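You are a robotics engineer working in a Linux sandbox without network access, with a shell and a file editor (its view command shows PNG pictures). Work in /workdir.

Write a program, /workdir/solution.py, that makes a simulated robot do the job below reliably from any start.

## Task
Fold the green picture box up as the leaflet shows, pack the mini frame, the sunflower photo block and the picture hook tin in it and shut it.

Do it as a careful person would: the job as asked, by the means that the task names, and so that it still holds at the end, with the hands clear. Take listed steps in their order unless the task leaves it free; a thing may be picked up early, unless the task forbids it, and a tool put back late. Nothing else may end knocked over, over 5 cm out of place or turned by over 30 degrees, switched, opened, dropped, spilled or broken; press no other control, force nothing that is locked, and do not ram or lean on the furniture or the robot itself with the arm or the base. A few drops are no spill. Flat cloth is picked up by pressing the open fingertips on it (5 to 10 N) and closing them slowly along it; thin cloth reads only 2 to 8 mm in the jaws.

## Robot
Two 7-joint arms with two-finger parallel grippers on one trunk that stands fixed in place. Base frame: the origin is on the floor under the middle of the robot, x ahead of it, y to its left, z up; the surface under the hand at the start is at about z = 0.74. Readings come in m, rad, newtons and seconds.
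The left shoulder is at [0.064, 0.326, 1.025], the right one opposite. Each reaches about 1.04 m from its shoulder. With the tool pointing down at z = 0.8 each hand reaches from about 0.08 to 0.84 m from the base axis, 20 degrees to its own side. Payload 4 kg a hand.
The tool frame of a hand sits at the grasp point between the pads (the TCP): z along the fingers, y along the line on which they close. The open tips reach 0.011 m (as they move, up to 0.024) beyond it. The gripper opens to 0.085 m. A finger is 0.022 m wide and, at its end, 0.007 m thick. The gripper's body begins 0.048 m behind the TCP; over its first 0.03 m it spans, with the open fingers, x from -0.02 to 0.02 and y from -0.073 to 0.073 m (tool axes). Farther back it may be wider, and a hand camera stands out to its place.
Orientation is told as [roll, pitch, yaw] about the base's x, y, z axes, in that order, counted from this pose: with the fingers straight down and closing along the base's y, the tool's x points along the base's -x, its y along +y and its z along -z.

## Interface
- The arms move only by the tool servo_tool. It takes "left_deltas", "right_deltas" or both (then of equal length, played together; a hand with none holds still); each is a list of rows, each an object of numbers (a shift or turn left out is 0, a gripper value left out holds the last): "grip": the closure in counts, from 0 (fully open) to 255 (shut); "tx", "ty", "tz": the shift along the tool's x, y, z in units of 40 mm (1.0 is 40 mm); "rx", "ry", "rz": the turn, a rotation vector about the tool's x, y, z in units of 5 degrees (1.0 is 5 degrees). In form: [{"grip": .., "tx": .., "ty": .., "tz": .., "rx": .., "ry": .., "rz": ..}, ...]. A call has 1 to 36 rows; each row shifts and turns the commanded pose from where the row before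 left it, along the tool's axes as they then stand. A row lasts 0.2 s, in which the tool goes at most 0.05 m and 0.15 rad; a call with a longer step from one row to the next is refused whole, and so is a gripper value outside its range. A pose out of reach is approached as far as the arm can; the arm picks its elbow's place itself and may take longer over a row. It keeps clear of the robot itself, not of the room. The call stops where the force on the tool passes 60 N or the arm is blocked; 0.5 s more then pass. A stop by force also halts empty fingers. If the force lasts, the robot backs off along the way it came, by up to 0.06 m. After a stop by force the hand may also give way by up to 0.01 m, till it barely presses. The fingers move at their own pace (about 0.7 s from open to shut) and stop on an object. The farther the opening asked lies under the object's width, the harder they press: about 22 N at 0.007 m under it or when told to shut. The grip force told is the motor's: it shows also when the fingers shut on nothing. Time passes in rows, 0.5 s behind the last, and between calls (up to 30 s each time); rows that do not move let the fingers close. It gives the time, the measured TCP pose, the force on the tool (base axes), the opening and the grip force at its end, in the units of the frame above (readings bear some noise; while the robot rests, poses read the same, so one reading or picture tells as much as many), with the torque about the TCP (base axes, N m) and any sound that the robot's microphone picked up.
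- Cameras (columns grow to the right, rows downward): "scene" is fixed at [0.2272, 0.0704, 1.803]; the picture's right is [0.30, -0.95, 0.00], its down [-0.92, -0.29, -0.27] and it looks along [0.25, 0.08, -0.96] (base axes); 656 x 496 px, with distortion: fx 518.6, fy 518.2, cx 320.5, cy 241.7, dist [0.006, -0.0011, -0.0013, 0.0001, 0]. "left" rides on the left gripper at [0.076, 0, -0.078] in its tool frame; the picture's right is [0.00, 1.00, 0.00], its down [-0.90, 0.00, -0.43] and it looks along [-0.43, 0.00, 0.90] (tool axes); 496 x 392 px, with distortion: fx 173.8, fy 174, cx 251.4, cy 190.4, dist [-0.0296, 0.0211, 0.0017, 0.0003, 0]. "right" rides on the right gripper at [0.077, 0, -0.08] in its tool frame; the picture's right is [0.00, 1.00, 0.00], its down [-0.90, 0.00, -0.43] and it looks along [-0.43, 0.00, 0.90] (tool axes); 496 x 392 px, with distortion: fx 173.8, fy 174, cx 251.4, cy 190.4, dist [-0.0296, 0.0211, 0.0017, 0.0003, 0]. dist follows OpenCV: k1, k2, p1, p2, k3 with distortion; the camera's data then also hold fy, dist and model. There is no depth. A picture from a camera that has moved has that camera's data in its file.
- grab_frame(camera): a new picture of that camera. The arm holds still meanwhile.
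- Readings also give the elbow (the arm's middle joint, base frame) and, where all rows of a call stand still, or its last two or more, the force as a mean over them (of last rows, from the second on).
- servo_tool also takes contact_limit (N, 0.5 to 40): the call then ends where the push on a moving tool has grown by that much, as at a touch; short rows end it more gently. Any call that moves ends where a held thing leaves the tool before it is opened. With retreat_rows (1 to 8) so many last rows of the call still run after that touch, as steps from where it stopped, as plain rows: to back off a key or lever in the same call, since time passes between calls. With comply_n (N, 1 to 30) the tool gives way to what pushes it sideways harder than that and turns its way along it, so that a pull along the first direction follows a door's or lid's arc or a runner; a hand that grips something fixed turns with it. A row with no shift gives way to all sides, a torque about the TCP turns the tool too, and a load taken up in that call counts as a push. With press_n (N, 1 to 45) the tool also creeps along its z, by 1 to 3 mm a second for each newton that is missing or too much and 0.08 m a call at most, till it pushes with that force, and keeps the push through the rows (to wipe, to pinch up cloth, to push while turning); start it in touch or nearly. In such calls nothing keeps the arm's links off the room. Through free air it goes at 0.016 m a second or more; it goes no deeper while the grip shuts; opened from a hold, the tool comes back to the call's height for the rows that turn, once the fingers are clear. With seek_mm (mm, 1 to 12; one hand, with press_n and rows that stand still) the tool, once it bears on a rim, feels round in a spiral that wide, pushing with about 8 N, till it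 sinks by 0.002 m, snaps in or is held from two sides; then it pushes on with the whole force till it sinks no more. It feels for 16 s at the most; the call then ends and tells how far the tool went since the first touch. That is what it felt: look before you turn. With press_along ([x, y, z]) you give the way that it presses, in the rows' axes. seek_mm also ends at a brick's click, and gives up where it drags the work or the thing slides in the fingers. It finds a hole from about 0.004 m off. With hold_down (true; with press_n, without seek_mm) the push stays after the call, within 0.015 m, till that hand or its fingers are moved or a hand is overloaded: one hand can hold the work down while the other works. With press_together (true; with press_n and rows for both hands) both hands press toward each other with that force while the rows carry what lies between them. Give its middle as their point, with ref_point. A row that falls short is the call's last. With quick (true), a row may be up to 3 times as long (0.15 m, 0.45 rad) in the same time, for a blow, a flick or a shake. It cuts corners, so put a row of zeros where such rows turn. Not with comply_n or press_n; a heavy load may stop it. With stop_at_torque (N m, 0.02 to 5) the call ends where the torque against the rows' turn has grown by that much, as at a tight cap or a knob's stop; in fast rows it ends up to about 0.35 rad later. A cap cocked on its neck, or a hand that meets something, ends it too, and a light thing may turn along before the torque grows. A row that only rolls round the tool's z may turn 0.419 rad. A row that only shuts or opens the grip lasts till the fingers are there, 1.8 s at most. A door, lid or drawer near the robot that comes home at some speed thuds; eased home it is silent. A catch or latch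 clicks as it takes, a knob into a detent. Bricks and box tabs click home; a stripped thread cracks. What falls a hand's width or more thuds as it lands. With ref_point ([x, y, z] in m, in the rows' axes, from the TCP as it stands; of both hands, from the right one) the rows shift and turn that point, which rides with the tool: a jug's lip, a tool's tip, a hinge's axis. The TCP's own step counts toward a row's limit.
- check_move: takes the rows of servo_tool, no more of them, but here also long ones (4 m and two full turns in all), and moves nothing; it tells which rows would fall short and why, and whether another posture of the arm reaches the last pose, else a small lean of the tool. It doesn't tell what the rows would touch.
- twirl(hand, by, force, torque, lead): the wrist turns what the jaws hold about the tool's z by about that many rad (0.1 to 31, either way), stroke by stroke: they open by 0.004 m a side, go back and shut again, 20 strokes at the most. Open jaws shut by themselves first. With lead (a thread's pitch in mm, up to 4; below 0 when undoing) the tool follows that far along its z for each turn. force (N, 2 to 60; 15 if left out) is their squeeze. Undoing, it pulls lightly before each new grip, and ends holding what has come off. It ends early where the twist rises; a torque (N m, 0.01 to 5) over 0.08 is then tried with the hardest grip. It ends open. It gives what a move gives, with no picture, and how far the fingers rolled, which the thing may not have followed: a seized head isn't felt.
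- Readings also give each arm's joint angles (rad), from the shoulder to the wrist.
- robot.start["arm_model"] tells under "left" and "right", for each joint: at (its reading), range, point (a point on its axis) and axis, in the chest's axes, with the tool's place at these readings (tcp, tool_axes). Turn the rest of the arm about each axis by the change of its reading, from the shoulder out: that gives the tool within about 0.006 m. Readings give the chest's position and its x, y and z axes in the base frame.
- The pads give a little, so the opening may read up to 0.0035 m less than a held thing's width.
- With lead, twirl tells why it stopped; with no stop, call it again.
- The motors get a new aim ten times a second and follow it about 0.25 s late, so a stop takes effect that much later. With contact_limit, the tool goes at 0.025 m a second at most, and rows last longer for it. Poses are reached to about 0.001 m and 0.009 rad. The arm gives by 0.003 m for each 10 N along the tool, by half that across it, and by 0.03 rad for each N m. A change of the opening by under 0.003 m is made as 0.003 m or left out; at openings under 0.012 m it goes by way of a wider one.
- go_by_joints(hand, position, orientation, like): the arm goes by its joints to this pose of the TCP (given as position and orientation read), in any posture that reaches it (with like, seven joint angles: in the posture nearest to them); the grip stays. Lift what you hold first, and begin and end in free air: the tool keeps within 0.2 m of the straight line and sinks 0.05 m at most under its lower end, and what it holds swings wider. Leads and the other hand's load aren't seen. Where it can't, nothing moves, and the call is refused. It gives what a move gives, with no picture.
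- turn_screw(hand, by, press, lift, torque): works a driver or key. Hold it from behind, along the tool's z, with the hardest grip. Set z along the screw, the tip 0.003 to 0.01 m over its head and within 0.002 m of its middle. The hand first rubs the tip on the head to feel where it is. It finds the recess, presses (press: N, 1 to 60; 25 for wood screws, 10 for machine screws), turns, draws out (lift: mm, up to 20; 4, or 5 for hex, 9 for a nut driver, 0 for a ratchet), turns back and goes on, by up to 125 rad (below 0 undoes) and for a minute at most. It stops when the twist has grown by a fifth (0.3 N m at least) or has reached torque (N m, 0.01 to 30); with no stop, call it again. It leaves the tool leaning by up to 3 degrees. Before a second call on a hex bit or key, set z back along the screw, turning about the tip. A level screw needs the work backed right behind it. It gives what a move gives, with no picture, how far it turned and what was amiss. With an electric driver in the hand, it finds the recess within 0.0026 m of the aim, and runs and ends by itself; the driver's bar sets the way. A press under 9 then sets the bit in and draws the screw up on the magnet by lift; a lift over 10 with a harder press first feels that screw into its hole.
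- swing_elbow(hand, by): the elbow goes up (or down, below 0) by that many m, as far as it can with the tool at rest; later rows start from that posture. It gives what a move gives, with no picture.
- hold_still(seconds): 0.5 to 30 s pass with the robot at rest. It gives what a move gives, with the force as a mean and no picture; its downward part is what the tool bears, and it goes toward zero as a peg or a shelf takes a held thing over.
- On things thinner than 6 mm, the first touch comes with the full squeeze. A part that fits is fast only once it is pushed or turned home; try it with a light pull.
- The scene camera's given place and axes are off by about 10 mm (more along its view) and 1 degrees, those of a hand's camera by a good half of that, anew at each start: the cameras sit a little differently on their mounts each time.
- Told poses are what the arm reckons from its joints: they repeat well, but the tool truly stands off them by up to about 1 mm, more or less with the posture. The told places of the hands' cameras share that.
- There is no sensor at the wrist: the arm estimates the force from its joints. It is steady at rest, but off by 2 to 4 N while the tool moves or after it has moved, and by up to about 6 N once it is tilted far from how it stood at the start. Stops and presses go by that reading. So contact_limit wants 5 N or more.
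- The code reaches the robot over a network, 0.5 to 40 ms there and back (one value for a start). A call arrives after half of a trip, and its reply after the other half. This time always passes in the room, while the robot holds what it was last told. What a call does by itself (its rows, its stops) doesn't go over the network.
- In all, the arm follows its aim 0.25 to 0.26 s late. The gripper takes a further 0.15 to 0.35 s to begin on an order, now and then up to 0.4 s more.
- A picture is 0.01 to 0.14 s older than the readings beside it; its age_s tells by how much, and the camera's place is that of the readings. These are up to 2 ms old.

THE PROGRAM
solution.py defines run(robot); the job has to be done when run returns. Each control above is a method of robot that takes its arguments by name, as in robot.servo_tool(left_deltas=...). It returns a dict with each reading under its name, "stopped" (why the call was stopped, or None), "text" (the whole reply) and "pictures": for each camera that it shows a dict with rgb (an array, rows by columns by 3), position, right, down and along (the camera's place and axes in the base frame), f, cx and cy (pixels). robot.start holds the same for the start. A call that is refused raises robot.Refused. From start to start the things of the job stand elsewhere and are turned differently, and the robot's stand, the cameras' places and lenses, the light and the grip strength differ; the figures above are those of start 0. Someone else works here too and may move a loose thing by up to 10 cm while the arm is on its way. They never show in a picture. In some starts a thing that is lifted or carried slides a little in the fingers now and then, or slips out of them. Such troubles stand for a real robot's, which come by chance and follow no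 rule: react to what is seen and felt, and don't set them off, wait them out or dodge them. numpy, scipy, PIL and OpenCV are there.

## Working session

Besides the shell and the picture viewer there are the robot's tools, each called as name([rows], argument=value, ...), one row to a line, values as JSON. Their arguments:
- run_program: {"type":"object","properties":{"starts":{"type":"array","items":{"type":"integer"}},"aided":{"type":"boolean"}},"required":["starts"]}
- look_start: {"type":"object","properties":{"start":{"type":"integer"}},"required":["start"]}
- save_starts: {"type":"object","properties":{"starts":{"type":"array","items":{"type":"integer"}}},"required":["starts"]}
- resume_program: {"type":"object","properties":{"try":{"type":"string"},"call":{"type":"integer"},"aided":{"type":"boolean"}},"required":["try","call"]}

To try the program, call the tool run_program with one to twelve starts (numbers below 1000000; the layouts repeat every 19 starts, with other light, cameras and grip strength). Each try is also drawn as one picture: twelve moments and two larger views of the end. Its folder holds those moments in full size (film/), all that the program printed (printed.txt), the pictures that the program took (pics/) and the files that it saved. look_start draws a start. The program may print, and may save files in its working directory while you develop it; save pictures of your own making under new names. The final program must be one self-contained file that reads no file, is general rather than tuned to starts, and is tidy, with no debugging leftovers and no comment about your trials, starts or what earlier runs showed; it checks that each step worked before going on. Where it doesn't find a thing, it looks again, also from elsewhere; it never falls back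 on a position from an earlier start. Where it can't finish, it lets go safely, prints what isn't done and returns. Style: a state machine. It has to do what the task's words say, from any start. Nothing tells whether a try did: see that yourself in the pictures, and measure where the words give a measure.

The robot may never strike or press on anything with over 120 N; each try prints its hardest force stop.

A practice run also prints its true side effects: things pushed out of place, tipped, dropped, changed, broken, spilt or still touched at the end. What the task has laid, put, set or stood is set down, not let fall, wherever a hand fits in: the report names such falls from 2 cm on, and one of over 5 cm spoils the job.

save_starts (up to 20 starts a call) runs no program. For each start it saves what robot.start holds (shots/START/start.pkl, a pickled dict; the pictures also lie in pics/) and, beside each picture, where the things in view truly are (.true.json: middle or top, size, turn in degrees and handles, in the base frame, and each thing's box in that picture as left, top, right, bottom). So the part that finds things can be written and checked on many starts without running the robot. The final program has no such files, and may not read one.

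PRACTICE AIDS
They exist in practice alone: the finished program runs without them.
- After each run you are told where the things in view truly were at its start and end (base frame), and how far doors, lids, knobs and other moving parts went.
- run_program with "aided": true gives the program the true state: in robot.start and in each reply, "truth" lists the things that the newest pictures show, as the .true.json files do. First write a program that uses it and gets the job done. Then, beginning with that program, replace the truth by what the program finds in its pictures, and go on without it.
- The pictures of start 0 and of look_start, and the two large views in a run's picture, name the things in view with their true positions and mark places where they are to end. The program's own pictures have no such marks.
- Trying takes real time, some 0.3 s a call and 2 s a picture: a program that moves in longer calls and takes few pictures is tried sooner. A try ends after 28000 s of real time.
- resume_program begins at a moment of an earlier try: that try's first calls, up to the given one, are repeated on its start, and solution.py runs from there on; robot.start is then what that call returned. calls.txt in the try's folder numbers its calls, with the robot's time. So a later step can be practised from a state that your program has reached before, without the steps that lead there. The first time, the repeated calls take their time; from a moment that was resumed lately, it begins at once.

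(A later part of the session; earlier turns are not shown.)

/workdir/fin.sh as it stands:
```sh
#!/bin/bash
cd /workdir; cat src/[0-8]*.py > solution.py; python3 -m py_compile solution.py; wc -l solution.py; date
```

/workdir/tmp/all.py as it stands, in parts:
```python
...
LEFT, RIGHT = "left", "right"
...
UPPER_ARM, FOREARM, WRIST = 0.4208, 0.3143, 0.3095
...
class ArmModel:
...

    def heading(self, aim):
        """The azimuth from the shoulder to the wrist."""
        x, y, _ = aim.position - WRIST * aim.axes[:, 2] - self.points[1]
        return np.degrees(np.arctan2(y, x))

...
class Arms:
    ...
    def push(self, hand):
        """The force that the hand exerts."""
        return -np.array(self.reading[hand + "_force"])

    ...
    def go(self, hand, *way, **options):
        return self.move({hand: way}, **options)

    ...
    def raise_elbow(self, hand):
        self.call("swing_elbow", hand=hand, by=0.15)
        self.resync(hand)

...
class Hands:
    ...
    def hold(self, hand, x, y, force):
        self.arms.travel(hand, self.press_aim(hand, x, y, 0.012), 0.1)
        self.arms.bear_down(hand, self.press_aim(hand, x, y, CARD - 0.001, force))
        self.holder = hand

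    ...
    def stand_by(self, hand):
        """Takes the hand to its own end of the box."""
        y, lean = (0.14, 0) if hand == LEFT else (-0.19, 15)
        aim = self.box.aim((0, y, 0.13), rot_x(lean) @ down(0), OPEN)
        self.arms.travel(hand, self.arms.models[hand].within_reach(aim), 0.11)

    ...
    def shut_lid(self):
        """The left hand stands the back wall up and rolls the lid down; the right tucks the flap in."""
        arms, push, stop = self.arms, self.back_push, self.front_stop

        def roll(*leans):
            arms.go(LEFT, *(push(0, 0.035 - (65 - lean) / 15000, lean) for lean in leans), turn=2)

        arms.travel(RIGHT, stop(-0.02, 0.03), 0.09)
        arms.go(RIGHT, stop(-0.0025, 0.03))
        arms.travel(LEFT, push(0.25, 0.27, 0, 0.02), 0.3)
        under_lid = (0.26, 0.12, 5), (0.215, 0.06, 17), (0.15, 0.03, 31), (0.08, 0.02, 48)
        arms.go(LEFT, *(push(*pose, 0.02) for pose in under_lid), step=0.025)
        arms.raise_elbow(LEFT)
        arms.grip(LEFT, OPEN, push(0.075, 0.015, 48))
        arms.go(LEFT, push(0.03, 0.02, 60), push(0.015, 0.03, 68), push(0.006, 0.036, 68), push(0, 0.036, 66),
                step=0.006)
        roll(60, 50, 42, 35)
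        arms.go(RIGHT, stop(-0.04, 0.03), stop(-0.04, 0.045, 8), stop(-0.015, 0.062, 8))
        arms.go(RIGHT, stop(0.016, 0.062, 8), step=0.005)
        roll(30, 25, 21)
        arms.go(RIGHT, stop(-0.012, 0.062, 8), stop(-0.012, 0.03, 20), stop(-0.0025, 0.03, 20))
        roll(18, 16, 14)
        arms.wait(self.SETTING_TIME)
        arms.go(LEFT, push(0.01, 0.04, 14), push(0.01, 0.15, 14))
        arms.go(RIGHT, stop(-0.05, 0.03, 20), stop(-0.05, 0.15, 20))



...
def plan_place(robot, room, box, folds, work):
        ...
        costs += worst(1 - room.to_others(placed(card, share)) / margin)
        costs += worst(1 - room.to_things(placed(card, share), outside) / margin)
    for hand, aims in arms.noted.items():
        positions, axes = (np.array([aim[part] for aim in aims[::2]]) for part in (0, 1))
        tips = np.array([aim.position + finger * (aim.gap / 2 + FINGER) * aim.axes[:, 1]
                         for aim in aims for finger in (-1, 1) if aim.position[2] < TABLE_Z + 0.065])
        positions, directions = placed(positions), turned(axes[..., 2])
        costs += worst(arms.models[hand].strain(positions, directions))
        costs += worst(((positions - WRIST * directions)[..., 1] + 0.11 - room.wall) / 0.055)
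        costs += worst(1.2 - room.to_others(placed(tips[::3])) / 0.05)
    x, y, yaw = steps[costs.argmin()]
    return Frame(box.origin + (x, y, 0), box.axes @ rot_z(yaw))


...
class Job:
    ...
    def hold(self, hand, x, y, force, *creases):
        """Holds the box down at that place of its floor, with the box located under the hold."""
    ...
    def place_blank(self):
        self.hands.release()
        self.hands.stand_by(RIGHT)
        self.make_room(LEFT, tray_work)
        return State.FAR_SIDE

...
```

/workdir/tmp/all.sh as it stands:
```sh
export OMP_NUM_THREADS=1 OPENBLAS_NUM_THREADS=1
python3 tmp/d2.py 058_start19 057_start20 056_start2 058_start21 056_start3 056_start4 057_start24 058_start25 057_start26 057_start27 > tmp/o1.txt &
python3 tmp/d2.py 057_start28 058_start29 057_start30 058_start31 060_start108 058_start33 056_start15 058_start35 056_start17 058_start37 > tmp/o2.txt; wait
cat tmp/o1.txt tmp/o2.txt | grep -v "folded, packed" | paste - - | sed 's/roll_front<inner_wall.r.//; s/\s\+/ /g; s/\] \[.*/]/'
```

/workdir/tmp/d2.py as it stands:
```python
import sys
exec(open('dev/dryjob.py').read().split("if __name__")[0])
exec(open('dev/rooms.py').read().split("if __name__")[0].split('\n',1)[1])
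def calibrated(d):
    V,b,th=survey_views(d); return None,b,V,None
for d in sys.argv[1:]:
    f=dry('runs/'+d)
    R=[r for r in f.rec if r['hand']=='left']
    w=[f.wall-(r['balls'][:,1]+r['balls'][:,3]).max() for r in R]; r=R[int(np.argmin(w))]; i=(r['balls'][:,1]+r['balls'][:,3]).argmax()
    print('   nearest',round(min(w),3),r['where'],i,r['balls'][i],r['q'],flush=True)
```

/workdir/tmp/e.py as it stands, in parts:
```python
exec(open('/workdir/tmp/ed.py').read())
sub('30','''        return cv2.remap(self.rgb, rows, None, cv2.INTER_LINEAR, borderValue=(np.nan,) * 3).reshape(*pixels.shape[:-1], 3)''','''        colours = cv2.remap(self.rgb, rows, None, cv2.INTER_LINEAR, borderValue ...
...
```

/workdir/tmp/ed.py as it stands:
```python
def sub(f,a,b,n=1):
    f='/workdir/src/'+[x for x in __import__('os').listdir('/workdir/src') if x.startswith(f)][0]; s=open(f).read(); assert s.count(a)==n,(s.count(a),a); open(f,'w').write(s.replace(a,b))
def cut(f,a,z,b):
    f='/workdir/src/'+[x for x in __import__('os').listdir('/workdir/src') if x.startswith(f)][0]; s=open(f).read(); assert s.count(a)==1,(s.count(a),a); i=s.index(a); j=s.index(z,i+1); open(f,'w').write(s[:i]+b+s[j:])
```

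```bash
cd /workdir && cp -r src tmp/src_v2 && python3 - <<'E'
exec(open('/workdir/tmp/ed.py').read())
sub('50','''        under_lid = (0.26, 0.12, 5), (0.215, 0.06, 17), (0.15, 0.03, 31), (0.08, 0.02, 48)
        arms.go(LEFT, *(push(*pose, 0.02) for pose in under_lid), step=0.025)
        arms.raise_elbow(LEFT)
''','''        for under_lid in (((0.26, 0.12, 5), (0.215, 0.06, 17)), ((0.15, 0.03, 31), (0.08, 0.02, 48))):
            arms.go(LEFT, *(push(*pose, 0.02) for pose in under_lid), step=0.025)
            arms.raise_elbow(LEFT)
''')
sub('60','''            self.hands.stand_by(RIGHT)
            self.hold(LEFT, 0, 0.05''','''            self.hands.stand_by(RIGHT)
            self.arms.raise_elbow(LEFT)
            self.hold(LEFT, 0, 0.05''')
E
bash tmp/all.sh | sed 's/(.*) //'
```

```text
058_start19 0.35 0.70 629s arms=-0.008 nearest 0.055 shut_lid<shut 13 [0.47 0.59 0.99 0.05]
057_start20 0.35 0.65 631s arms=-0.007 nearest 0.059 shut_lid<shut 13 [0.48 0.54 0.99 0.05]
056_start2 0.30 0.65 638s arms=-0.007 shut_lid<shut.l.wall=0.003 nearest 0.003 shut_lid<shut 6 [0.26 0.59 1.29 0.06]
058_start21 0.30 0.64 641s arms=-0.007 nearest 0.035 shut_lid<shut 6 [0.31 0.55 1.28 0.06]
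056_start3 0.40 0.60 627s arms=-0.006 nearest 0.043 shut_lid<shut 6 [0.38 0.5 1.25 0.06]
056_start4 0.35 0.75 641s arms=-0.009 nearest 0.053 shut_lid<shut 13 [0.6 0.65 0.99 0.05]
057_start24 0.45 0.70 641s arms=-0.008 bend_wing-1<wing-1.l.j6=0.052 nearest 0.058 shut_lid<shut 13 [0.53 0.59 0.99 0.05]
058_start25 0.40 0.60 639s arms=-0.008 nearest 0.049 squeeze_wing-1<wing-1 13 [0.42 0.5 1.2 0.05]
057_start26 0.35 0.70 636s arms=-0.007 press_tabs_home<inner_wall.l.j4=0.081 nearest 0.039 squeeze_wing1<wing1 13 [0.6 0.61 1.2 0.05]
057_start27 0.35 0.70 641s arms=-0.008 press_tabs_home<inner_wall.l.j4=0.097 nearest 0.052 squeeze_wing1<wing1 13 [0.61 0.6 1.2 0.05]
057_start28 0.25 0.69 634s pry_side-1<side-1.l.j4=0.075 catch_edge<pry_side-1.l.j4=0.069 fold_ear-1<ears-1.l.j4=0.083 arms=-0.007 press_tabs_home<inner_wall.l.j4=0.000 press_tabs_home<inner_wall.l.err=-0.004 nearest 0.089 shut_lid<shut 6 [0.32 0.55 1.27 0.06]
058_start29 0.30 0.59 640s arms=-0.006 nearest 0.049 squeeze_wing-1<wing-1 13 [0.39 0.49 1.2 0.05]
057_start30 0.40 0.64 638s arms=-0.007 nearest 0.054 shut_lid<shut 13 [0.53 0.54 0.99 0.05]
058_start31 0.40 0.69 645s arms=-0.009 nearest 0.056 shut_lid<shut 13 [0.55 0.59 0.99 0.05]
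060_start108 0.40 0.64 641s arms=-0.007 nearest 0.053 squeeze_wing-1<wing-1 13 [0.41 0.54 1.2 0.05]
058_start33 0.25 0.64 622s arms=-0.007 nearest 0.085 shut_lid<shut 6 [0.36 0.5 1.26 0.06]
056_start15 0.35 0.64 646s arms=-0.007 nearest 0.055 shut_lid<shut 13 [0.53 0.54 0.99 0.05]
058_start35 0.35 0.70 634s arms=-0.007 nearest 0.081 shut_lid<shut 13 [0.52 0.57 0.99 0.05]
056_start17 0.35 0.64 633s arms=-0.008 nearest 0.044 shut_lid<shut 13 [0.55 0.55 0.99 0.05]
058_start37 0.35 0.64 633s arms=-0.007 nearest 0.042 shut_lid<shut 6 [0.33 0.54 1.27 0.06]
```

```bash
cd /workdir && cp tmp/src_v2/50_hands.py src/ && python3 - <<'E'
exec(open('/workdir/tmp/ed.py').read())
sub('10','''    def heading(self, aim):
''','''    def leftmost(self, positions, directions):
        """How far to the left the arm reaches with the tool there. A bent elbow stands out beyond the wrist."""
        reach = positions - WRIST * directions - self.points[1]
        return self.points[1][1] + reach[..., 1] * np.maximum(0.47 / np.linalg.norm(reach, axis=-1), 1)

    def heading(self, aim):
''')
sub('55','''((positions - WRIST * directions)[..., 1] + 0.11 - room.wall)''','''(arms.models[hand].leftmost(positions, directions) + 0.11 - room.wall)''')
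E
bash tmp/all.sh
```

```text
058_start19 0.35 0.70 (0.552,0.219,-10) (0.528,0.204,2) (0.528,0.174,5) 627s arms=-0.008 nearest 0.052 shut_lid<shut 13 [0.49 0.6 0.99 0.05]
057_start20 0.35 0.65 (0.508,0.148,-6) (0.472,0.163,0) (0.484,0.133,-3) 629s arms=-0.007 nearest 0.044 shut_lid<shut 13 [0.5 0.56 0.99 0.05]
056_start2 0.30 0.65 (0.461,0.179,14) (0.497,0.179,5) (0.509,0.149,-4) (0.509,0.134,-13) 638s arms=-0.007 nearest 0.054 shut_lid<shut 13 [0.6 0.55 0.99 0.05]
058_start21 0.30 0.64 (0.461,0.180,14) (0.497,0.180,5) (0.497,0.135,-4) (0.497,0.120,-7) 639s arms=-0.007 nearest 0.052 shut_lid<shut 13 [0.55 0.54 0.99 0.05]
056_start3 0.40 0.60 (0.534,0.105,3) (0.522,0.105,-0) (0.534,0.075,-3) 626s arms=-0.006 bend_wing-1<wing-1.l.j6=0.087 nearest 0.047 shut_lid<shut 6 [0.38 0.49 1.25 0.06]
056_start4 0.35 0.75 (0.597,0.295,-7) (0.501,0.280,-13) (0.501,0.265,-4) (0.501,0.235,-13) 641s arms=-0.009 nearest 0.053 shut_lid<shut 13 [0.6 0.65 0.99 0.05]
057_start24 0.45 0.70 (0.647,0.176,17) (0.587,0.191,-10) (0.575,0.206,11) (0.587,0.176,8) 640s arms=-0.008 bend_wing-1<wing-1.l.j6=0.052 nearest 0.058 shut_lid<shut 13 [0.53 0.59 0.99 0.05]
058_start25 0.40 0.60 (0.627,0.141,10) (0.579,0.156,-8) (0.519,0.111,-2) (0.531,0.066,-2) 639s arms=-0.008 nearest 0.044 shut_lid<shut 6 [0.37 0.5 1.25 0.06]
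057_start26 0.35 0.70 (0.503,0.267,13) (0.491,0.237,1) (0.503,0.207,-5) (0.503,0.177,-11) 641s arms=-0.007 press_tabs_home<inner_wall.l.j4=0.081 nearest 0.055 shut_lid<shut 13 [0.58 0.59 0.99 0.05]
057_start27 0.35 0.70 (0.521,0.241,22) (0.497,0.271,-8) (0.497,0.211,-8) (0.497,0.181,-11) 640s arms=-0.008 press_tabs_home<inner_wall.l.j4=0.097 nearest 0.053 shut_lid<shut 13 [0.58 0.6 0.99 0.05]
057_start28 0.25 0.69 (0.443,0.236,-18) (0.431,0.161,-6) (0.479,0.131,3) 633s pry_side-1<side-1.l.j4=0.075 catch_edge<pry_side-1.l.j4=0.069 fold_ear-1<ears-1.l.j4=0.083 arms=-0.007 press_tabs_home<inner_wall.l.j4=0.000 press_tabs_home<inner_wall.l.err=-0.004 nearest 0.09 shut_lid<shut 13 [0.46 0.55 0.99 0.05]
058_start29 0.30 0.59 (0.545,0.138,11) (0.533,0.138,5) (0.485,0.078,-10) 631s arms=-0.006 nearest 0.048 shut_lid<shut 6 [0.38 0.49 1.25 0.06]
057_start30 0.40 0.64 (0.577,0.145,-1) (0.565,0.145,-7) (0.529,0.145,-1) (0.529,0.115,-1) 636s arms=-0.007 nearest 0.054 shut_lid<shut 13 [0.53 0.54 0.99 0.05]
058_start31 0.40 0.69 (0.598,0.225,26) (0.538,0.240,-16) (0.526,0.210,-1) (0.538,0.165,-1) 644s arms=-0.009 nearest 0.056 shut_lid<shut 13 [0.55 0.59 0.99 0.05]
060_start108 0.40 0.64 (0.561,0.139,21) (0.537,0.154,-0) (0.537,0.109,-0) 631s arms=-0.007 nearest 0.06 shut_lid<shut 13 [0.54 0.53 0.99 0.05]
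058_start33 0.25 0.64 (0.454,0.092,-18) (0.430,0.092,-12) 622s arms=-0.007 nearest 0.085 shut_lid<shut 6 [0.36 0.5 1.26 0.06]
056_start15 0.35 0.64 (0.530,0.164,32) (0.506,0.209,2) (0.506,0.149,-7) (0.506,0.134,-16) 646s arms=-0.007 nearest 0.055 shut_lid<shut 13 [0.62 0.54 0.99 0.05]
058_start35 0.35 0.70 (0.564,0.129,14) (0.540,0.144,2) 633s arms=-0.007 nearest 0.081 shut_lid<shut 13 [0.52 0.57 0.99 0.05]
056_start17 0.35 0.64 (0.591,0.112,-12) (0.567,0.112,-12) (0.507,0.127,-6) 633s arms=-0.008 nearest 0.044 shut_lid<shut 13 [0.55 0.55 0.99 0.05]
058_start37 0.35 0.64 (0.528,0.163,6) (0.516,0.163,3) (0.516,0.148,-3) (0.516,0.118,-6) 640s arms=-0.007 nearest 0.053 shut_lid<shut 13 [0.56 0.54 0.99 0.05]
```

```bash
cd /workdir && ./fin.sh && cp solution.py tmp/v2.py && awk 'length>120' solution.py
```

```text
1716 solution.py
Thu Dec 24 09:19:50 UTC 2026
```

run_program(starts=[111,112,113,114,115,116,117,118,119,120,121,122])

```text
start 111: the program ran to its end; ended at 778 s after 330 calls; force stops 0; side effects: none; picture: runs/062_start111/film.png
truly, at the start (base frame, m): green picture box middle [0.564, 0.129, 0.741], turned 14.0 degrees; mini frame middle [0.471, -0.153, 0.748], turned 16.0 degrees; green picture box inside top [0.564, 0.13, 0.743], turned 14.0 degrees; sunflower photo block middle [0.615, -0.192, 0.748], turned 24.0 degrees; picture hook tin middle [0.748, -0.136, 0.748], turned 117.0 degrees; green picture box back wall middle [0.534, 0.253, 0.741], turned to -0.0 degrees (shut 90.0, open 0.0); green picture box left side middle [0.445, 0.099, 0.741], turned to 0.0 degrees (shut 90.0, open 0.0); green picture box left back ear middle [0.414, 0.223, 0.741], turned to 0.0 degrees (shut 90.0, open 0.0); green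 picture box right side middle [0.684, 0.158, 0.741], turned to 0.0 degrees (shut 90.0, open 0.0); green picture box right back ear middle [0.653, 0.282, 0.741], turned to 0.0 degrees (shut 90.0, open 0.0); green picture box front wall middle [0.595, 0.004, 0.741], turned to -0.0 degrees (shut 90.0, open 0.0); mantel clock middle [0.7, -0.345, 0.809], turned -90.0 degrees; green picture box left front ear middle [0.476, -0.025, 0.741], turned to -0.0 degrees (shut 90.0, open 0.0); green picture box lid middle [0.504, 0.373, 0.741], turned to 0.0 degrees (shut 90.0, open 0.0); green picture box wall top middle [0.602, -0.025, 0.741], turned to -0.0 degrees (shut 90.0, open 0.0); green picture box left lid wing middle [0.393, 0.349, 0.741], turned to 0.0 degrees (shut 90.0, open 0.0)
truly, at the end (base frame, m): green picture box wall top middle [0.511, 0.055, 0.794], turned to 92.6 degrees (shut 90.0, open 0.0); green picture box lid middle [0.515, 0.161, 0.793], turned to 93.1 degrees (shut 90.0, open 0.0); green picture box front wall middle [0.511, 0.052, 0.768], turned to 89.5 degrees (shut 90.0, open 0.0); green picture box lid flap middle [0.512, 0.064, 0.77], turned to 86.7 degrees (shut 90.0, open 0.0); green picture box inner wall middle [0.511, 0.059, 0.768], turned to 86.6 degrees (shut 90.0, open 0.0); green picture box back wall middle [0.517, 0.256, 0.768], turned to 87.7 degrees (shut 90.0, open 0.0); green picture box right front ear middle [0.579, 0.053, 0.768], turned to 89.6 degrees (shut 90.0, open 0.0); green picture box right lid wing middle [0.606, 0.155, 0.772], turned to 90.2 degrees (shut 90.0, open 0.0); green picture box left lid wing middle [0.423, 0.16, 0.772], turned to 90.8 degrees (shut 90.0, open 0.0); green picture box right side middle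 [0.611, 0.151, 0.768], turned to 89.5 degrees (shut 90.0, open 0.0); green picture box left side middle [0.418, 0.157, 0.768], turned to 89.5 degrees (shut 90.0, open 0.0); green picture box leaflet middle [0.85, 0.205, 0.873], turned -86.0 degrees; mantel clock middle [0.7, -0.345, 0.809], turned -90.0 degrees; winding key middle [0.75, -0.345, 0.818], turned to 0.0 degrees (shut 0.0, open 360.0)
truly, parts that move: green picture box back wall turns from 90 (shut) to 0 (open) degrees: -0 at the start, -0.3 to 90.5 on the way, 87.7 at the end; green picture box left side turns from 90 (shut) to 0 (open) degrees: 0 at the start, 0 to 146.6 on the way, 89.5 at the end; green picture box left back ear turns from 90 (shut) to 0 (open) degrees: 0 at the start, -27.9 to 157.3 on the way, 89.5 at the end; green picture box right side turns from 90 (shut) to 0 (open) degrees: 0 at the start, 0 to 142.9 on the way, 89.5 at the end; green picture box right back ear turns from 90 (shut) to 0 (open) degrees: 0 at the start, -18.3 to 153.5 on the way, 89.5 at the end; green picture box front wall turns from 90 (shut) to 0 (open) degrees: -0 at the start, -0 to 94.3 on the way, 89.5 at the end; green picture box left front ear turns from 90 (shut) to 0 (open) degrees: -0 at the start, -27.9 to 147.2 on the way, 89.6 at the end; green picture box lid turns from 90 (shut) to 0 (open) degrees: 0 at the start, -0.2 to 93.1 on the way, 93.1 at the end
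The box is folded, packed and shut.

start 112: the program ran to its end; ended at 762 s after 328 calls; force stops 0; side effects: none; picture: runs/062_start112/film.png
truly, at the start (base frame, m): green picture box middle [0.591, 0.112, 0.741], turned -12.0 degrees; mini frame middle [0.476, -0.184, 0.748], turned -27.0 degrees; green picture box inside top [0.592, 0.114, 0.743], turned -12.0 degrees; sunflower photo block middle [0.765, -0.069, 0.748], turned -85.0 degrees; picture hook tin middle [0.647, -0.189, 0.748], turned -167.0 degrees; green picture box left side middle [0.471, 0.137, 0.741], turned to 0.0 degrees (shut 90.0, open 0.0); green picture box left back ear middle [0.496, 0.262, 0.741], turned to 0.0 degrees (shut 90.0, open 0.0); green picture box back wall middle [0.617, 0.238, 0.741], turned to -0.0 degrees (shut 90.0, open 0.0); green picture box left front ear middle [0.445, 0.012, 0.741], turned to -0.0 degrees (shut 90.0, open 0.0); green picture box front wall middle [0.566, -0.014, 0.741], turned to -0.0 degrees (shut 90.0, open 0.0); green picture box left lid wing middle [0.532, 0.384, 0.741], turned to 0.0 degrees (shut 90.0, open 0.0); green picture box inner wall middle [0.554, -0.072, 0.741], turned to 0.0 degrees (shut 90.0, open 0.0); green picture box right side middle [0.712, 0.088, 0.741], turned to 0.0 degrees (shut 90.0, open 0.0); green picture box wall top middle [0.56, -0.043, 0.741], turned to -0.0 degrees (shut 90.0, open 0.0); mantel clock middle [0.7, -0.395, 0.809], turned -90.0 degrees; green picture box lid middle [0.642, 0.358, 0.741], turned to 0.0 degrees (shut 90.0, open 0.0)
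truly, at the end (base frame, m): green picture box middle [0.507, 0.122, 0.741], turned -5.0 degrees; green picture box wall top middle [0.499, 0.024, 0.794], turned to 92.4 degrees (shut 90.0, open 0.0); green picture box lid middle [0.508, 0.128, 0.791], turned to 93.2 degrees (shut 90.0, open 0.0); green picture box front wall middle [0.498, 0.021, 0.768], turned to 89.5 degrees (shut 90.0, open 0.0); green picture box inner wall middle [0.499, 0.028, 0.768], turned to 86.9 degrees (shut 90.0, open 0.0); green picture box back wall middle [0.516, 0.224, 0.768], turned to 88.8 degrees (shut 90.0, open 0.0); green picture box lid flap middle [0.499, 0.032, 0.766], turned to 86.8 degrees (shut 90.0, open 0.0); green picture box right front ear middle [0.566, 0.018, 0.768], turned to 89.6 degrees (shut 90.0, open 0.0); green picture box right lid wing middle [0.599, 0.117, 0.77], turned to 91.6 degrees (shut 90.0, open 0.0); green picture box left lid wing middle [0.418, 0.133, 0.77], turned to 94.9 degrees (shut 90.0, open 0.0); green picture box right side middle [0.604, 0.114, 0.768], turned to 89.5 degrees (shut 90.0, open 0.0); green picture box left side middle [0.411, 0.13, 0.768], turned to 89.5 degrees (shut 90.0, open 0.0); mantel clock middle [0.7, -0.395, 0.809], turned -90.0 degrees
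truly, parts that move: green picture box left side turns from 90 (shut) to 0 (open) degrees: 0 at the start, 0 to 150.2 on the way, 89.5 at the end; green picture box left back ear turns from 90 (shut) to 0 (open) degrees: 0 at the start, -42 to 154 on the way, 89.5 at the end; green picture box back wall turns from 90 (shut) to 0 (open) degrees: -0 at the start, -0.3 to 89.4 on the way, 88.8 at the end; green picture box left front ear turns from 90 (shut) to 0 (open) degrees: -0 at the start, -42 to 145.6 on the way, 89.6 at the end; green picture box front wall turns from 90 (shut) to 0 (open) degrees: -0 at the start, -0 to 93 on the way, 89.5 at the end; green picture box left lid wing turns from 90 (shut) to 0 (open) degrees: 0 at the start, 0 to 161.2 on the way, 94.9 at the end; green picture box inner wall turns from 90 (shut) to 0 (open) degrees: 0 at the start, 0 to 109.6 on the way, 86.9 at the end; green picture box right side turns from 90 (shut) to 0 (open) degrees: 0 at the start, 0 to 140.2 on the way, 89.5 at the end
The box is folded, packed and shut.

start 113: the program ran to its end; ended at 764 s after 328 calls; force stops 0; side effects: none; picture: runs/062_start113/film.png
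truly, at the start (base frame, m): green picture box middle [0.528, 0.163, 0.741], turned 6.0 degrees; mini frame middle [0.666, -0.154, 0.748], turned 20.0 degrees; green picture box inside top [0.528, 0.165, 0.743], turned 6.0 degrees; sunflower photo block middle [0.5, -0.125, 0.748], turned 136.0 degrees; picture hook tin middle [0.443, -0.233, 0.748], turned -172.0 degrees; green picture box back wall middle [0.514, 0.291, 0.741], turned to -0.0 degrees (shut 90.0, open 0.0); green picture box left back ear middle [0.392, 0.277, 0.741], turned to 0.0 degrees (shut 90.0, open 0.0); green picture box left side middle [0.405, 0.15, 0.741], turned to 0.0 degrees (shut 90.0, open 0.0); green picture box inner wall middle [0.548, -0.023, 0.741], turned to 0.0 degrees (shut 90.0, open 0.0); green picture box right back ear middle [0.636, 0.303, 0.741], turned to 0.0 degrees (shut 90.0, open 0.0); green picture box right side middle [0.65, 0.177, 0.741], turned to 0.0 degrees (shut 90.0, open 0.0); green picture box lid middle [0.5, 0.413, 0.741], turned to 0.0 degrees (shut 90.0, open 0.0); green picture box wall top middle [0.545, 0.006, 0.741], turned to -0.0 degrees (shut 90.0, open 0.0); green picture box left lid wing middle [0.388, 0.404, 0.741], turned to 0.0 degrees (shut 90.0, open 0.0); green picture box front wall middle [0.542, 0.036, 0.741], turned to -0.0 degrees (shut 90.0, open 0.0); green picture box left front ear middle [0.419, 0.023, 0.741], turned to -0.0 degrees (shut 90.0, open 0.0)
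truly, at the end (base frame, m): green picture box middle [0.52, 0.117, 0.741], turned -3.0 degrees; green picture box wall top middle [0.516, 0.018, 0.794], turned to 91.0 degrees (shut 90.0, open 0.0); green picture box lid middle [0.52, 0.124, 0.792], turned to 93.5 degrees (shut 90.0, open 0.0); green picture box front wall middle [0.515, 0.015, 0.768], turned to 89.5 degrees (shut 90.0, open 0.0); green picture box inner wall middle [0.516, 0.022, 0.768], turned to 88.2 degrees (shut 90.0, open 0.0); green picture box lid flap middle [0.516, 0.026, 0.768], turned to 86.3 degrees (shut 90.0, open 0.0); green picture box back wall middle [0.525, 0.219, 0.768], turned to 87.8 degrees (shut 90.0, open 0.0); green picture box right front ear middle [0.583, 0.015, 0.768], turned to 89.6 degrees (shut 90.0, open 0.0); green picture box right lid wing middle [0.611, 0.116, 0.771], turned to 93.3 degrees (shut 90.0, open 0.0); green picture box left lid wing middle [0.43, 0.125, 0.771], turned to 94.4 degrees (shut 90.0, open 0.0); green picture box right side middle [0.617, 0.112, 0.768], turned to 89.5 degrees (shut 90.0, open 0.0); green picture box left side middle [0.423, 0.121, 0.768], turned to 89.5 degrees (shut 90.0, open 0.0); mantel clock middle [0.7, -0.395, 0.809], turned -90.0 degrees; green picture box leaflet middle [0.918, 0.045, 0.873], turned -107.0 degrees; winding key middle [0.75, -0.395, 0.818], turned to 0.0 degrees (shut 0.0, open 360.0)
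truly, parts that move: green picture box back wall turns from 90 (shut) to 0 (open) degrees: -0 at the start, -1.2 to 90.5 on the way, 87.8 at the end; green picture box left back ear turns from 90 (shut) to 0 (open) degrees: 0 at the start, -27.9 to 154.9 on the way, 90.3 at the end; green picture box left side turns from 90 (shut) to 0 (open) degrees: 0 at the start, 0 to 146.6 on the way, 89.5 at the end; green picture box inner wall turns from 90 (shut) to 0 (open) degrees: 0 at the start, 0 to 109.6 on the way, 88.2 at the end; green picture box right back ear turns from 90 (shut) to 0 (open) degrees: 0 at the start, -20.5 to 153.4 on the way, 89.5 at the end; green picture box right side turns from 90 (shut) to 0 (open) degrees: 0 at the start, 0 to 143.7 on the way, 89.5 at the end; green picture box lid turns from 90 (shut) to 0 (open) degrees: 0 at the start, -0.2 to 93.5 on the way, 93.5 at the end; green picture box wall top turns from 90 (shut) to 0 (open) degrees: -0 at the start, -0 to 94.5 on the way, 91 at the end
The box is folded, packed and shut.

start 114: the program ran to its end; ended at 777 s after 333 calls; force stops 0; side effects: none; picture: runs/062_start114/film.png
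truly, at the start (base frame, m): green picture box middle [0.552, 0.218, 0.741], turned -10.0 degrees; mini frame middle [0.479, -0.131, 0.748], turned -62.0 degrees; green picture box inside top [0.553, 0.22, 0.743], turned -10.0 degrees; sunflower photo block middle [0.664, -0.159, 0.748], turned -14.0 degrees; picture hook tin middle [0.409, -0.04, 0.748], turned -66.0 degrees; green picture box inner wall middle [0.518, 0.033, 0.741], turned to 0.0 degrees (shut 90.0, open 0.0); minute hand middle [0.667, -0.354, 0.826], turned to 0.0 degrees (shut 0.0, open 360.0); green picture box wall top middle [0.524, 0.062, 0.741], turned to -0.0 degrees (shut 90.0, open 0.0); mantel clock middle [0.7, -0.345, 0.809], turned -90.0 degrees; green picture box front wall middle [0.529, 0.092, 0.741], turned to -0.0 degrees (shut 90.0, open 0.0); green picture box right front ear middle [0.65, 0.07, 0.741], turned to -0.0 degrees (shut 90.0, open 0.0); green picture box left side middle [0.431, 0.24, 0.741], turned to 0.0 degrees (shut 90.0, open 0.0); green picture box left back ear middle [0.454, 0.366, 0.741], turned to 0.0 degrees (shut 90.0, open 0.0); green picture box back wall middle [0.575, 0.344, 0.741], turned to -0.0 degrees (shut 90.0, open 0.0); green picture box left front ear middle [0.408, 0.115, 0.741], turned to -0.0 degrees (shut 90.0, open 0.0); green picture box right side middle [0.673, 0.196, 0.741], turned to 0.0 degrees (shut 90.0, open 0.0)
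truly, at the end (base frame, m): green picture box wall top middle [0.534, 0.067, 0.795], turned to 87.7 degrees (shut 90.0, open 0.0); green picture box lid middle [0.528, 0.171, 0.792], turned to 92.0 degrees (shut 90.0, open 0.0); green picture box front wall middle [0.534, 0.064, 0.768], turned to 89.5 degrees (shut 90.0, open 0.0); green picture box inner wall middle [0.534, 0.071, 0.769], turned to 91.6 degrees (shut 90.0, open 0.0); green picture box back wall middle [0.523, 0.267, 0.768], turned to 89.7 degrees (shut 90.0, open 0.0); green picture box lid flap middle [0.534, 0.075, 0.767], turned to 87.9 degrees (shut 90.0, open 0.0); green picture box right front ear middle [0.602, 0.072, 0.768], turned to 89.6 degrees (shut 90.0, open 0.0); green picture box right lid wing middle [0.618, 0.173, 0.771], turned to 95.4 degrees (shut 90.0, open 0.0); green picture box left lid wing middle [0.437, 0.163, 0.771], turned to 91.9 degrees (shut 90.0, open 0.0); green picture box right side middle [0.625, 0.172, 0.768], turned to 89.4 degrees (shut 90.0, open 0.0); green picture box left side middle [0.432, 0.16, 0.768], turned to 89.4 degrees (shut 90.0, open 0.0); green picture box leaflet middle [0.857, 0.22, 0.873], turned -99.0 degrees; mantel clock middle [0.7, -0.345, 0.809], turned -90.0 degrees
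truly, parts that move: green picture box inner wall turns from 90 (shut) to 0 (open) degrees: 0 at the start, 0 to 121.8 on the way, 91.6 at the end; minute hand turns from 0 (shut) to 360 (open) degrees: 0 at the start, 0 to 0 on the way, 0 at the end; green picture box wall top turns from 90 (shut) to 0 (open) degrees: -0 at the start, -0 to 93.6 on the way, 87.7 at the end; green picture box front wall turns from 90 (shut) to 0 (open) degrees: -0 at the start, -0 to 93 on the way, 89.5 at the end; green picture box right front ear turns from 90 (shut) to 0 (open) degrees: -0 at the start, -19.3 to 143.1 on the way, 89.6 at the end; green picture box left side turns from 90 (shut) to 0 (open) degrees: 0 at the start, 0 to 146.1 on the way, 89.4 at the end; green picture box left back ear turns from 90 (shut) to 0 (open) degrees: 0 at the start, -27.3 to 155.9 on the way, 89.6 at the end; green picture box back wall turns from 90 (shut) to 0 (open) degrees: -0 at the start, -0.5 to 90 on the way, 89.7 at the end
The box is folded, packed and shut.

start 115: the program ran to its end; ended at 808 s after 363 calls; force stops 0; side effects: none; picture: runs/062_start115/film.png
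truly, at the start (base frame, m): green picture box middle [0.508, 0.149, 0.741], turned -6.0 degrees; mini frame middle [0.45, -0.227, 0.748], turned -40.0 degrees; green picture box inside top [0.508, 0.15, 0.743], turned -6.0 degrees; sunflower photo block middle [0.444, -0.121, 0.748], turned -107.0 degrees; picture hook tin middle [0.622, -0.161, 0.748], turned -15.0 degrees; mantel clock middle [0.7, -0.395, 0.809], turned -90.0 degrees; green picture box back wall middle [0.521, 0.276, 0.741], turned to -0.0 degrees (shut 90.0, open 0.0); green picture box left side middle [0.385, 0.161, 0.741], turned to 0.0 degrees (shut 90.0, open 0.0); green picture box left back ear middle [0.398, 0.288, 0.741], turned to 0.0 degrees (shut 90.0, open 0.0); green picture box right side middle [0.63, 0.136, 0.741], turned to 0.0 degrees (shut 90.0, open 0.0); green picture box right back ear middle [0.643, 0.263, 0.741], turned to 0.0 degrees (shut 90.0, open 0.0); green picture box front wall middle [0.494, 0.021, 0.741], turned to -0.0 degrees (shut 90.0, open 0.0); small spray bottle trigger middle [0.879, -0.391, 0.92], turned to -0.0 degrees (shut 0.0, open 20.0); green picture box lid middle [0.533, 0.399, 0.741], turned to 0.0 degrees (shut 90.0, open 0.0); green picture box wall top middle [0.491, -0.009, 0.741], turned to -0.0 degrees (shut 90.0, open 0.0); green picture box left front ear middle [0.372, 0.034, 0.741], turned to -0.0 degrees (shut 90.0, open 0.0)
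truly, at the end (base frame, m): green picture box middle [0.489, 0.146, 0.741], turned -6.0 degrees; green picture box wall top middle [0.48, 0.048, 0.795], turned to 89.4 degrees (shut 90.0, open 0.0); green picture box lid middle [0.49, 0.152, 0.793], turned to 91.6 degrees (shut 90.0, open 0.0); green picture box front wall middle [0.48, 0.045, 0.768], turned to 89.5 degrees (shut 90.0, open 0.0); green picture box inner wall middle [0.48, 0.052, 0.768], turned to 89.9 degrees (shut 90.0, open 0.0); green picture box lid flap middle [0.481, 0.055, 0.768], turned to 88.4 degrees (shut 90.0, open 0.0); green picture box back wall middle [0.499, 0.248, 0.768], turned to 89.6 degrees (shut 90.0, open 0.0); green picture box right front ear middle [0.547, 0.042, 0.768], turned to 89.6 degrees (shut 90.0, open 0.0); green picture box right lid wing middle [0.579, 0.14, 0.771], turned to 94.4 degrees (shut 90.0, open 0.0); green picture box left lid wing middle [0.399, 0.157, 0.771], turned to 93.9 degrees (shut 90.0, open 0.0); green picture box right side middle [0.586, 0.137, 0.768], turned to 89.4 degrees (shut 90.0, open 0.0); green picture box left side middle [0.393, 0.155, 0.768], turned to 89.4 degrees (shut 90.0, open 0.0); green picture box leaflet middle [0.878, 0.222, 0.873], turned -81.0 degrees
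truly, parts that move: green picture box back wall turns from 90 (shut) to 0 (open) degrees: -0 at the start, -0.5 to 90.5 on the way, 89.6 at the end; green picture box left side turns from 90 (shut) to 0 (open) degrees: 0 at the start, 0 to 146.7 on the way, 89.4 at the end; green picture box left back ear turns from 90 (shut) to 0 (open) degrees: 0 at the start, -27.9 to 155.8 on the way, 90 at the end; green picture box right side turns from 90 (shut) to 0 (open) degrees: 0 at the start, 0 to 144.3 on the way, 89.4 at the end; green picture box right back ear turns from 90 (shut) to 0 (open) degrees: 0 at the start, -22.2 to 154.5 on the way, 89.6 at the end; green picture box front wall turns from 90 (shut) to 0 (open) degrees: -0 at the start, -0 to 93 on the way, 89.5 at the end; small spray bottle trigger turns from 0 (shut) to 20 (open) degrees: -0 at the start, -0 to -0 on the way, -0 at the end; green picture box lid turns from 90 (shut) to 0 (open) degrees: 0 at the start, -0.2 to 91.6 on the way, 91.6 at the end
The box is folded, packed and shut.

start 116: the program ran to its end; ended at 771 s after 336 calls; force stops 0; side effects: none; picture: runs/062_start116/film.png
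truly, at the start (base frame, m): green picture box middle [0.461, 0.18, 0.741], turned 14.0 degrees; mini frame middle [0.658, -0.119, 0.748], turned 79.0 degrees; green picture box inside top [0.461, 0.182, 0.743], turned 14.0 degrees; sunflower photo block middle [0.352, -0.155, 0.748], turned -65.0 degrees; picture hook tin middle [0.366, -0.056, 0.748], turned -59.0 degrees; green picture box right back ear middle [0.55, 0.333, 0.741], turned to 0.0 degrees (shut 90.0, open 0.0); green picture box back wall middle [0.43, 0.304, 0.741], turned to -0.0 degrees (shut 90.0, open 0.0); green picture box right lid wing middle [0.509, 0.455, 0.741], turned to 0.0 degrees (shut 90.0, open 0.0); green picture box right side middle [0.581, 0.21, 0.741], turned to 0.0 degrees (shut 90.0, open 0.0); green picture box inner wall middle [0.507, -0.002, 0.741], turned to -0.0 degrees (shut 90.0, open 0.0); green picture box lid middle [0.4, 0.424, 0.741], turned to 0.0 degrees (shut 90.0, open 0.0); green picture box wall top middle [0.5, 0.026, 0.741], turned to -0.0 degrees (shut 90.0, open 0.0); minute hand middle [0.617, -0.404, 0.826], turned to 0.0 degrees (shut 0.0, open 360.0); green picture box front wall middle [0.493, 0.055, 0.741], turned to -0.0 degrees (shut 90.0, open 0.0); mantel clock middle [0.65, -0.395, 0.809], turned -90.0 degrees; green picture box left back ear middle [0.311, 0.274, 0.741], turned to 0.0 degrees (shut 90.0, open 0.0)
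truly, at the end (base frame, m): green picture box wall top middle [0.486, 0.033, 0.795], turned to 87.8 degrees (shut 90.0, open 0.0); green picture box lid middle [0.506, 0.135, 0.791], turned to 92.4 degrees (shut 90.0, open 0.0); green picture box front wall middle [0.485, 0.03, 0.768], turned to 89.5 degrees (shut 90.0, open 0.0); green picture box inner wall middle [0.486, 0.037, 0.769], turned to 91.6 degrees (shut 90.0, open 0.0); green picture box lid flap middle [0.487, 0.041, 0.766], turned to 87.5 degrees (shut 90.0, open 0.0); green picture box back wall middle [0.524, 0.23, 0.768], turned to 89.5 degrees (shut 90.0, open 0.0); green picture box right front ear middle [0.552, 0.02, 0.768], turned to 89.6 degrees (shut 90.0, open 0.0); green picture box left lid wing middle [0.416, 0.15, 0.77], turned to 92.9 degrees (shut 90.0, open 0.0); green picture box right lid wing middle [0.594, 0.115, 0.77], turned to 93.1 degrees (shut 90.0, open 0.0); green picture box left side middle [0.41, 0.149, 0.768], turned to 89.5 degrees (shut 90.0, open 0.0); green picture box right side middle [0.599, 0.111, 0.768], turned to 89.5 degrees (shut 90.0, open 0.0); green picture box leaflet middle [0.903, 0.058, 0.873], turned -85.0 degrees; mantel clock middle [0.65, -0.395, 0.809], turned -90.0 degrees
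truly, parts that move: green picture box right back ear turns from 90 (shut) to 0 (open) degrees: 0 at the start, -19.9 to 152.4 on the way, 89.6 at the end; green picture box back wall turns from 90 (shut) to 0 (open) degrees: -0 at the start, -1.3 to 90.4 on the way, 89.5 at the end; green picture box right lid wing turns from 90 (shut) to 0 (open) degrees: 0 at the start, -0.3 to 158.1 on the way, 93.1 at the end; green picture box right side turns from 90 (shut) to 0 (open) degrees: 0 at the start, 0 to 143.5 on the way, 89.5 at the end; green picture box inner wall turns from 90 (shut) to 0 (open) degrees: -0 at the start, -0 to 122.6 on the way, 91.6 at the end; green picture box lid turns from 90 (shut) to 0 (open) degrees: 0 at the start, -0.2 to 92.4 on the way, 92.4 at the end; green picture box wall top turns from 90 (shut) to 0 (open) degrees: -0 at the start, -0 to 93.9 on the way, 87.8 at the end; minute hand turns from 0 (shut) to 360 (open) degrees: 0 at the start, 0 to 0 on the way, 0 at the end
The box is folded, packed and shut.

start 117: the program ran to its end; ended at 749 s after 329 calls; force stops 0; side effects: none; picture: runs/062_start117/film.png
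truly, at the start (base frame, m): green picture box middle [0.533, 0.106, 0.741], turned 3.0 degrees; mini frame middle [0.491, -0.18, 0.748], turned -103.0 degrees; green picture box inside top [0.533, 0.108, 0.743], turned 3.0 degrees; sunflower photo block middle [0.765, -0.099, 0.748], turned -86.0 degrees; picture hook tin middle [0.789, -0.248, 0.748], turned -133.0 degrees; green picture box left side middle [0.41, 0.1, 0.741], turned to 0.0 degrees (shut 90.0, open 0.0); green picture box left back ear middle [0.404, 0.228, 0.741], turned to 0.0 degrees (shut 90.0, open 0.0); green picture box back wall middle [0.527, 0.234, 0.741], turned to -0.0 degrees (shut 90.0, open 0.0); green picture box left front ear middle [0.417, -0.027, 0.741], turned to -0.0 degrees (shut 90.0, open 0.0); green picture box front wall middle [0.54, -0.022, 0.741], turned to -0.0 degrees (shut 90.0, open 0.0); green picture box inner wall middle [0.542, -0.081, 0.741], turned to 0.0 degrees (shut 90.0, open 0.0); mantel clock middle [0.75, -0.445, 0.809], turned -90.0 degrees; green picture box wall top middle [0.541, -0.052, 0.741], turned to -0.0 degrees (shut 90.0, open 0.0); green picture box right side middle [0.656, 0.112, 0.741], turned to 0.0 degrees (shut 90.0, open 0.0); green picture box left lid wing middle [0.408, 0.355, 0.741], turned to 0.0 degrees (shut 90.0, open 0.0); green picture box right back ear middle [0.65, 0.24, 0.741], turned to 0.0 degrees (shut 90.0, open 0.0)
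truly, at the end (base frame, m): green picture box middle [0.533, 0.065, 0.741], turned -2.0 degrees; green picture box wall top middle [0.53, -0.033, 0.794], turned to 91.1 degrees (shut 90.0, open 0.0); green picture box lid middle [0.533, 0.072, 0.792], turned to 93.9 degrees (shut 90.0, open 0.0); green picture box front wall middle [0.529, -0.037, 0.768], turned to 89.5 degrees (shut 90.0, open 0.0); green picture box inner wall middle [0.53, -0.03, 0.768], turned to 88.1 degrees (shut 90.0, open 0.0); green picture box lid flap middle [0.53, -0.025, 0.767], turned to 85.9 degrees (shut 90.0, open 0.0); green picture box back wall middle [0.537, 0.168, 0.768], turned to 87.7 degrees (shut 90.0, open 0.0); green picture box right front ear middle [0.597, -0.036, 0.768], turned to 89.6 degrees (shut 90.0, open 0.0); green picture box right lid wing middle [0.623, 0.066, 0.771], turned to 95.0 degrees (shut 90.0, open 0.0); green picture box left lid wing middle [0.441, 0.072, 0.771], turned to 88.8 degrees (shut 90.0, open 0.0); green picture box right side middle [0.63, 0.062, 0.768], turned to 89.5 degrees (shut 90.0, open 0.0); green picture box left side middle [0.436, 0.068, 0.768], turned to 89.6 degrees (shut 90.0, open 0.0); green picture box leaflet middle [0.913, 0.207, 0.873], turned -79.0 degrees; mantel clock middle [0.75, -0.445, 0.809], turned -90.0 degrees
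truly, parts that move: green picture box left side turns from 90 (shut) to 0 (open) degrees: 0 at the start, 0 to 144.9 on the way, 89.6 at the end; green picture box left back ear turns from 90 (shut) to 0 (open) degrees: 0 at the start, -24.1 to 156.1 on the way, 89.5 at the end; green picture box back wall turns from 90 (shut) to 0 (open) degrees: -0 at the start, -0.3 to 87.7 on the way, 87.7 at the end; green picture box left front ear turns from 90 (shut) to 0 (open) degrees: -0 at the start, -24.2 to 147.1 on the way, 89.6 at the end; green picture box front wall turns from 90 (shut) to 0 (open) degrees: -0 at the start, -0 to 94.3 on the way, 89.5 at the end; green picture box inner wall turns from 90 (shut) to 0 (open) degrees: 0 at the start, 0 to 109.3 on the way, 88.1 at the end; green picture box wall top turns from 90 (shut) to 0 (open) degrees: -0 at the start, -0 to 98.2 on the way, 91.1 at the end; green picture box right side turns from 90 (shut) to 0 (open) degrees: 0 at the start, 0 to 142.8 on the way, 89.5 at the end
The box is folded, packed and shut.

start 118: the program ran to its end; ended at 794 s after 345 calls; force stops 0; side effects: none; picture: runs/062_start118/film.png
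truly, at the start (base frame, m): green picture box middle [0.597, 0.294, 0.741], turned -8.0 degrees; mini frame middle [0.484, -0.004, 0.748], turned 146.0 degrees; green picture box inside top [0.597, 0.295, 0.743], turned -8.0 degrees; sunflower photo block middle [0.636, -0.077, 0.748], turned -18.0 degrees; picture hook tin middle [0.804, -0.032, 0.748], turned 157.0 degrees; green picture box left side middle [0.475, 0.31, 0.741], turned to 0.0 degrees (shut 90.0, open 0.0); green picture box left back ear middle [0.492, 0.436, 0.741], turned to 0.0 degrees (shut 90.0, open 0.0); green picture box back wall middle [0.614, 0.421, 0.741], turned to -0.0 degrees (shut 90.0, open 0.0); green picture box left front ear middle [0.458, 0.183, 0.741], turned to -0.0 degrees (shut 90.0, open 0.0); green picture box left lid wing middle [0.518, 0.561, 0.741], turned to 0.0 degrees (shut 90.0, open 0.0); green picture box front wall middle [0.58, 0.167, 0.741], turned to -0.0 degrees (shut 90.0, open 0.0); green picture box lid middle [0.63, 0.543, 0.741], turned to 0.0 degrees (shut 90.0, open 0.0); green picture box inner wall middle [0.573, 0.108, 0.741], turned to 0.0 degrees (shut 90.0, open 0.0); green picture box wall top middle [0.576, 0.137, 0.741], turned to -0.0 degrees (shut 90.0, open 0.0); green picture box right side middle [0.719, 0.278, 0.741], turned to 0.0 degrees (shut 90.0, open 0.0); green picture box right back ear middle [0.736, 0.404, 0.741], turned to 0.0 degrees (shut 90.0, open 0.0)
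truly, at the end (base frame, m): green picture box middle [0.499, 0.224, 0.741], turned -11.0 degrees; green picture box wall top middle [0.481, 0.127, 0.795], turned to 85.6 degrees (shut 90.0, open 0.0); green picture box lid middle [0.501, 0.23, 0.793], turned to 91.7 degrees (shut 90.0, open 0.0); green picture box front wall middle [0.481, 0.124, 0.768], turned to 89.5 degrees (shut 90.0, open 0.0); green picture box inner wall middle [0.482, 0.131, 0.769], turned to 93.7 degrees (shut 90.0, open 0.0); green picture box lid flap middle [0.483, 0.134, 0.77], turned to 88.3 degrees (shut 90.0, open 0.0); green picture box back wall middle [0.518, 0.324, 0.768], turned to 88.9 degrees (shut 90.0, open 0.0); green picture box right front ear middle [0.548, 0.115, 0.768], turned to 89.6 degrees (shut 90.0, open 0.0); green picture box right lid wing middle [0.589, 0.21, 0.772], turned to 93.6 degrees (shut 90.0, open 0.0); green picture box left lid wing middle [0.41, 0.243, 0.772], turned to 92.8 degrees (shut 90.0, open 0.0); green picture box right side middle [0.595, 0.206, 0.768], turned to 89.3 degrees (shut 90.0, open 0.0); green picture box left side middle [0.404, 0.241, 0.768], turned to 89.3 degrees (shut 90.0, open 0.0); green picture box leaflet middle [0.896, 0.293, 0.873], turned -96.0 degrees
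truly, parts that move: green picture box left side turns from 90 (shut) to 0 (open) degrees: 0 at the start, 0 to 144.8 on the way, 89.3 at the end; green picture box left back ear turns from 90 (shut) to 0 (open) degrees: 0 at the start, -23.6 to 154.8 on the way, 89.5 at the end; green picture box back wall turns from 90 (shut) to 0 (open) degrees: -0 at the start, -0.6 to 89.2 on the way, 88.9 at the end; green picture box left front ear turns from 90 (shut) to 0 (open) degrees: -0 at the start, -23.7 to 145.8 on the way, 89.6 at the end; green picture box left lid wing turns from 90 (shut) to 0 (open) degrees: 0 at the start, -0.8 to 158.2 on the way, 92.8 at the end; green picture box front wall turns from 90 (shut) to 0 (open) degrees: -0 at the start, -0 to 93 on the way, 89.5 at the end; green picture box lid turns from 90 (shut) to 0 (open) degrees: 0 at the start, -0.2 to 91.7 on the way, 91.7 at the end; green picture box inner wall turns from 90 (shut) to 0 (open) degrees: 0 at the start, 0 to 123.7 on the way, 93.7 at the end
The box is folded, packed and shut.

start 119: the program ran to its end; ended at 764 s after 332 calls; force stops 0; side effects: none; picture: runs/062_start119/film.png
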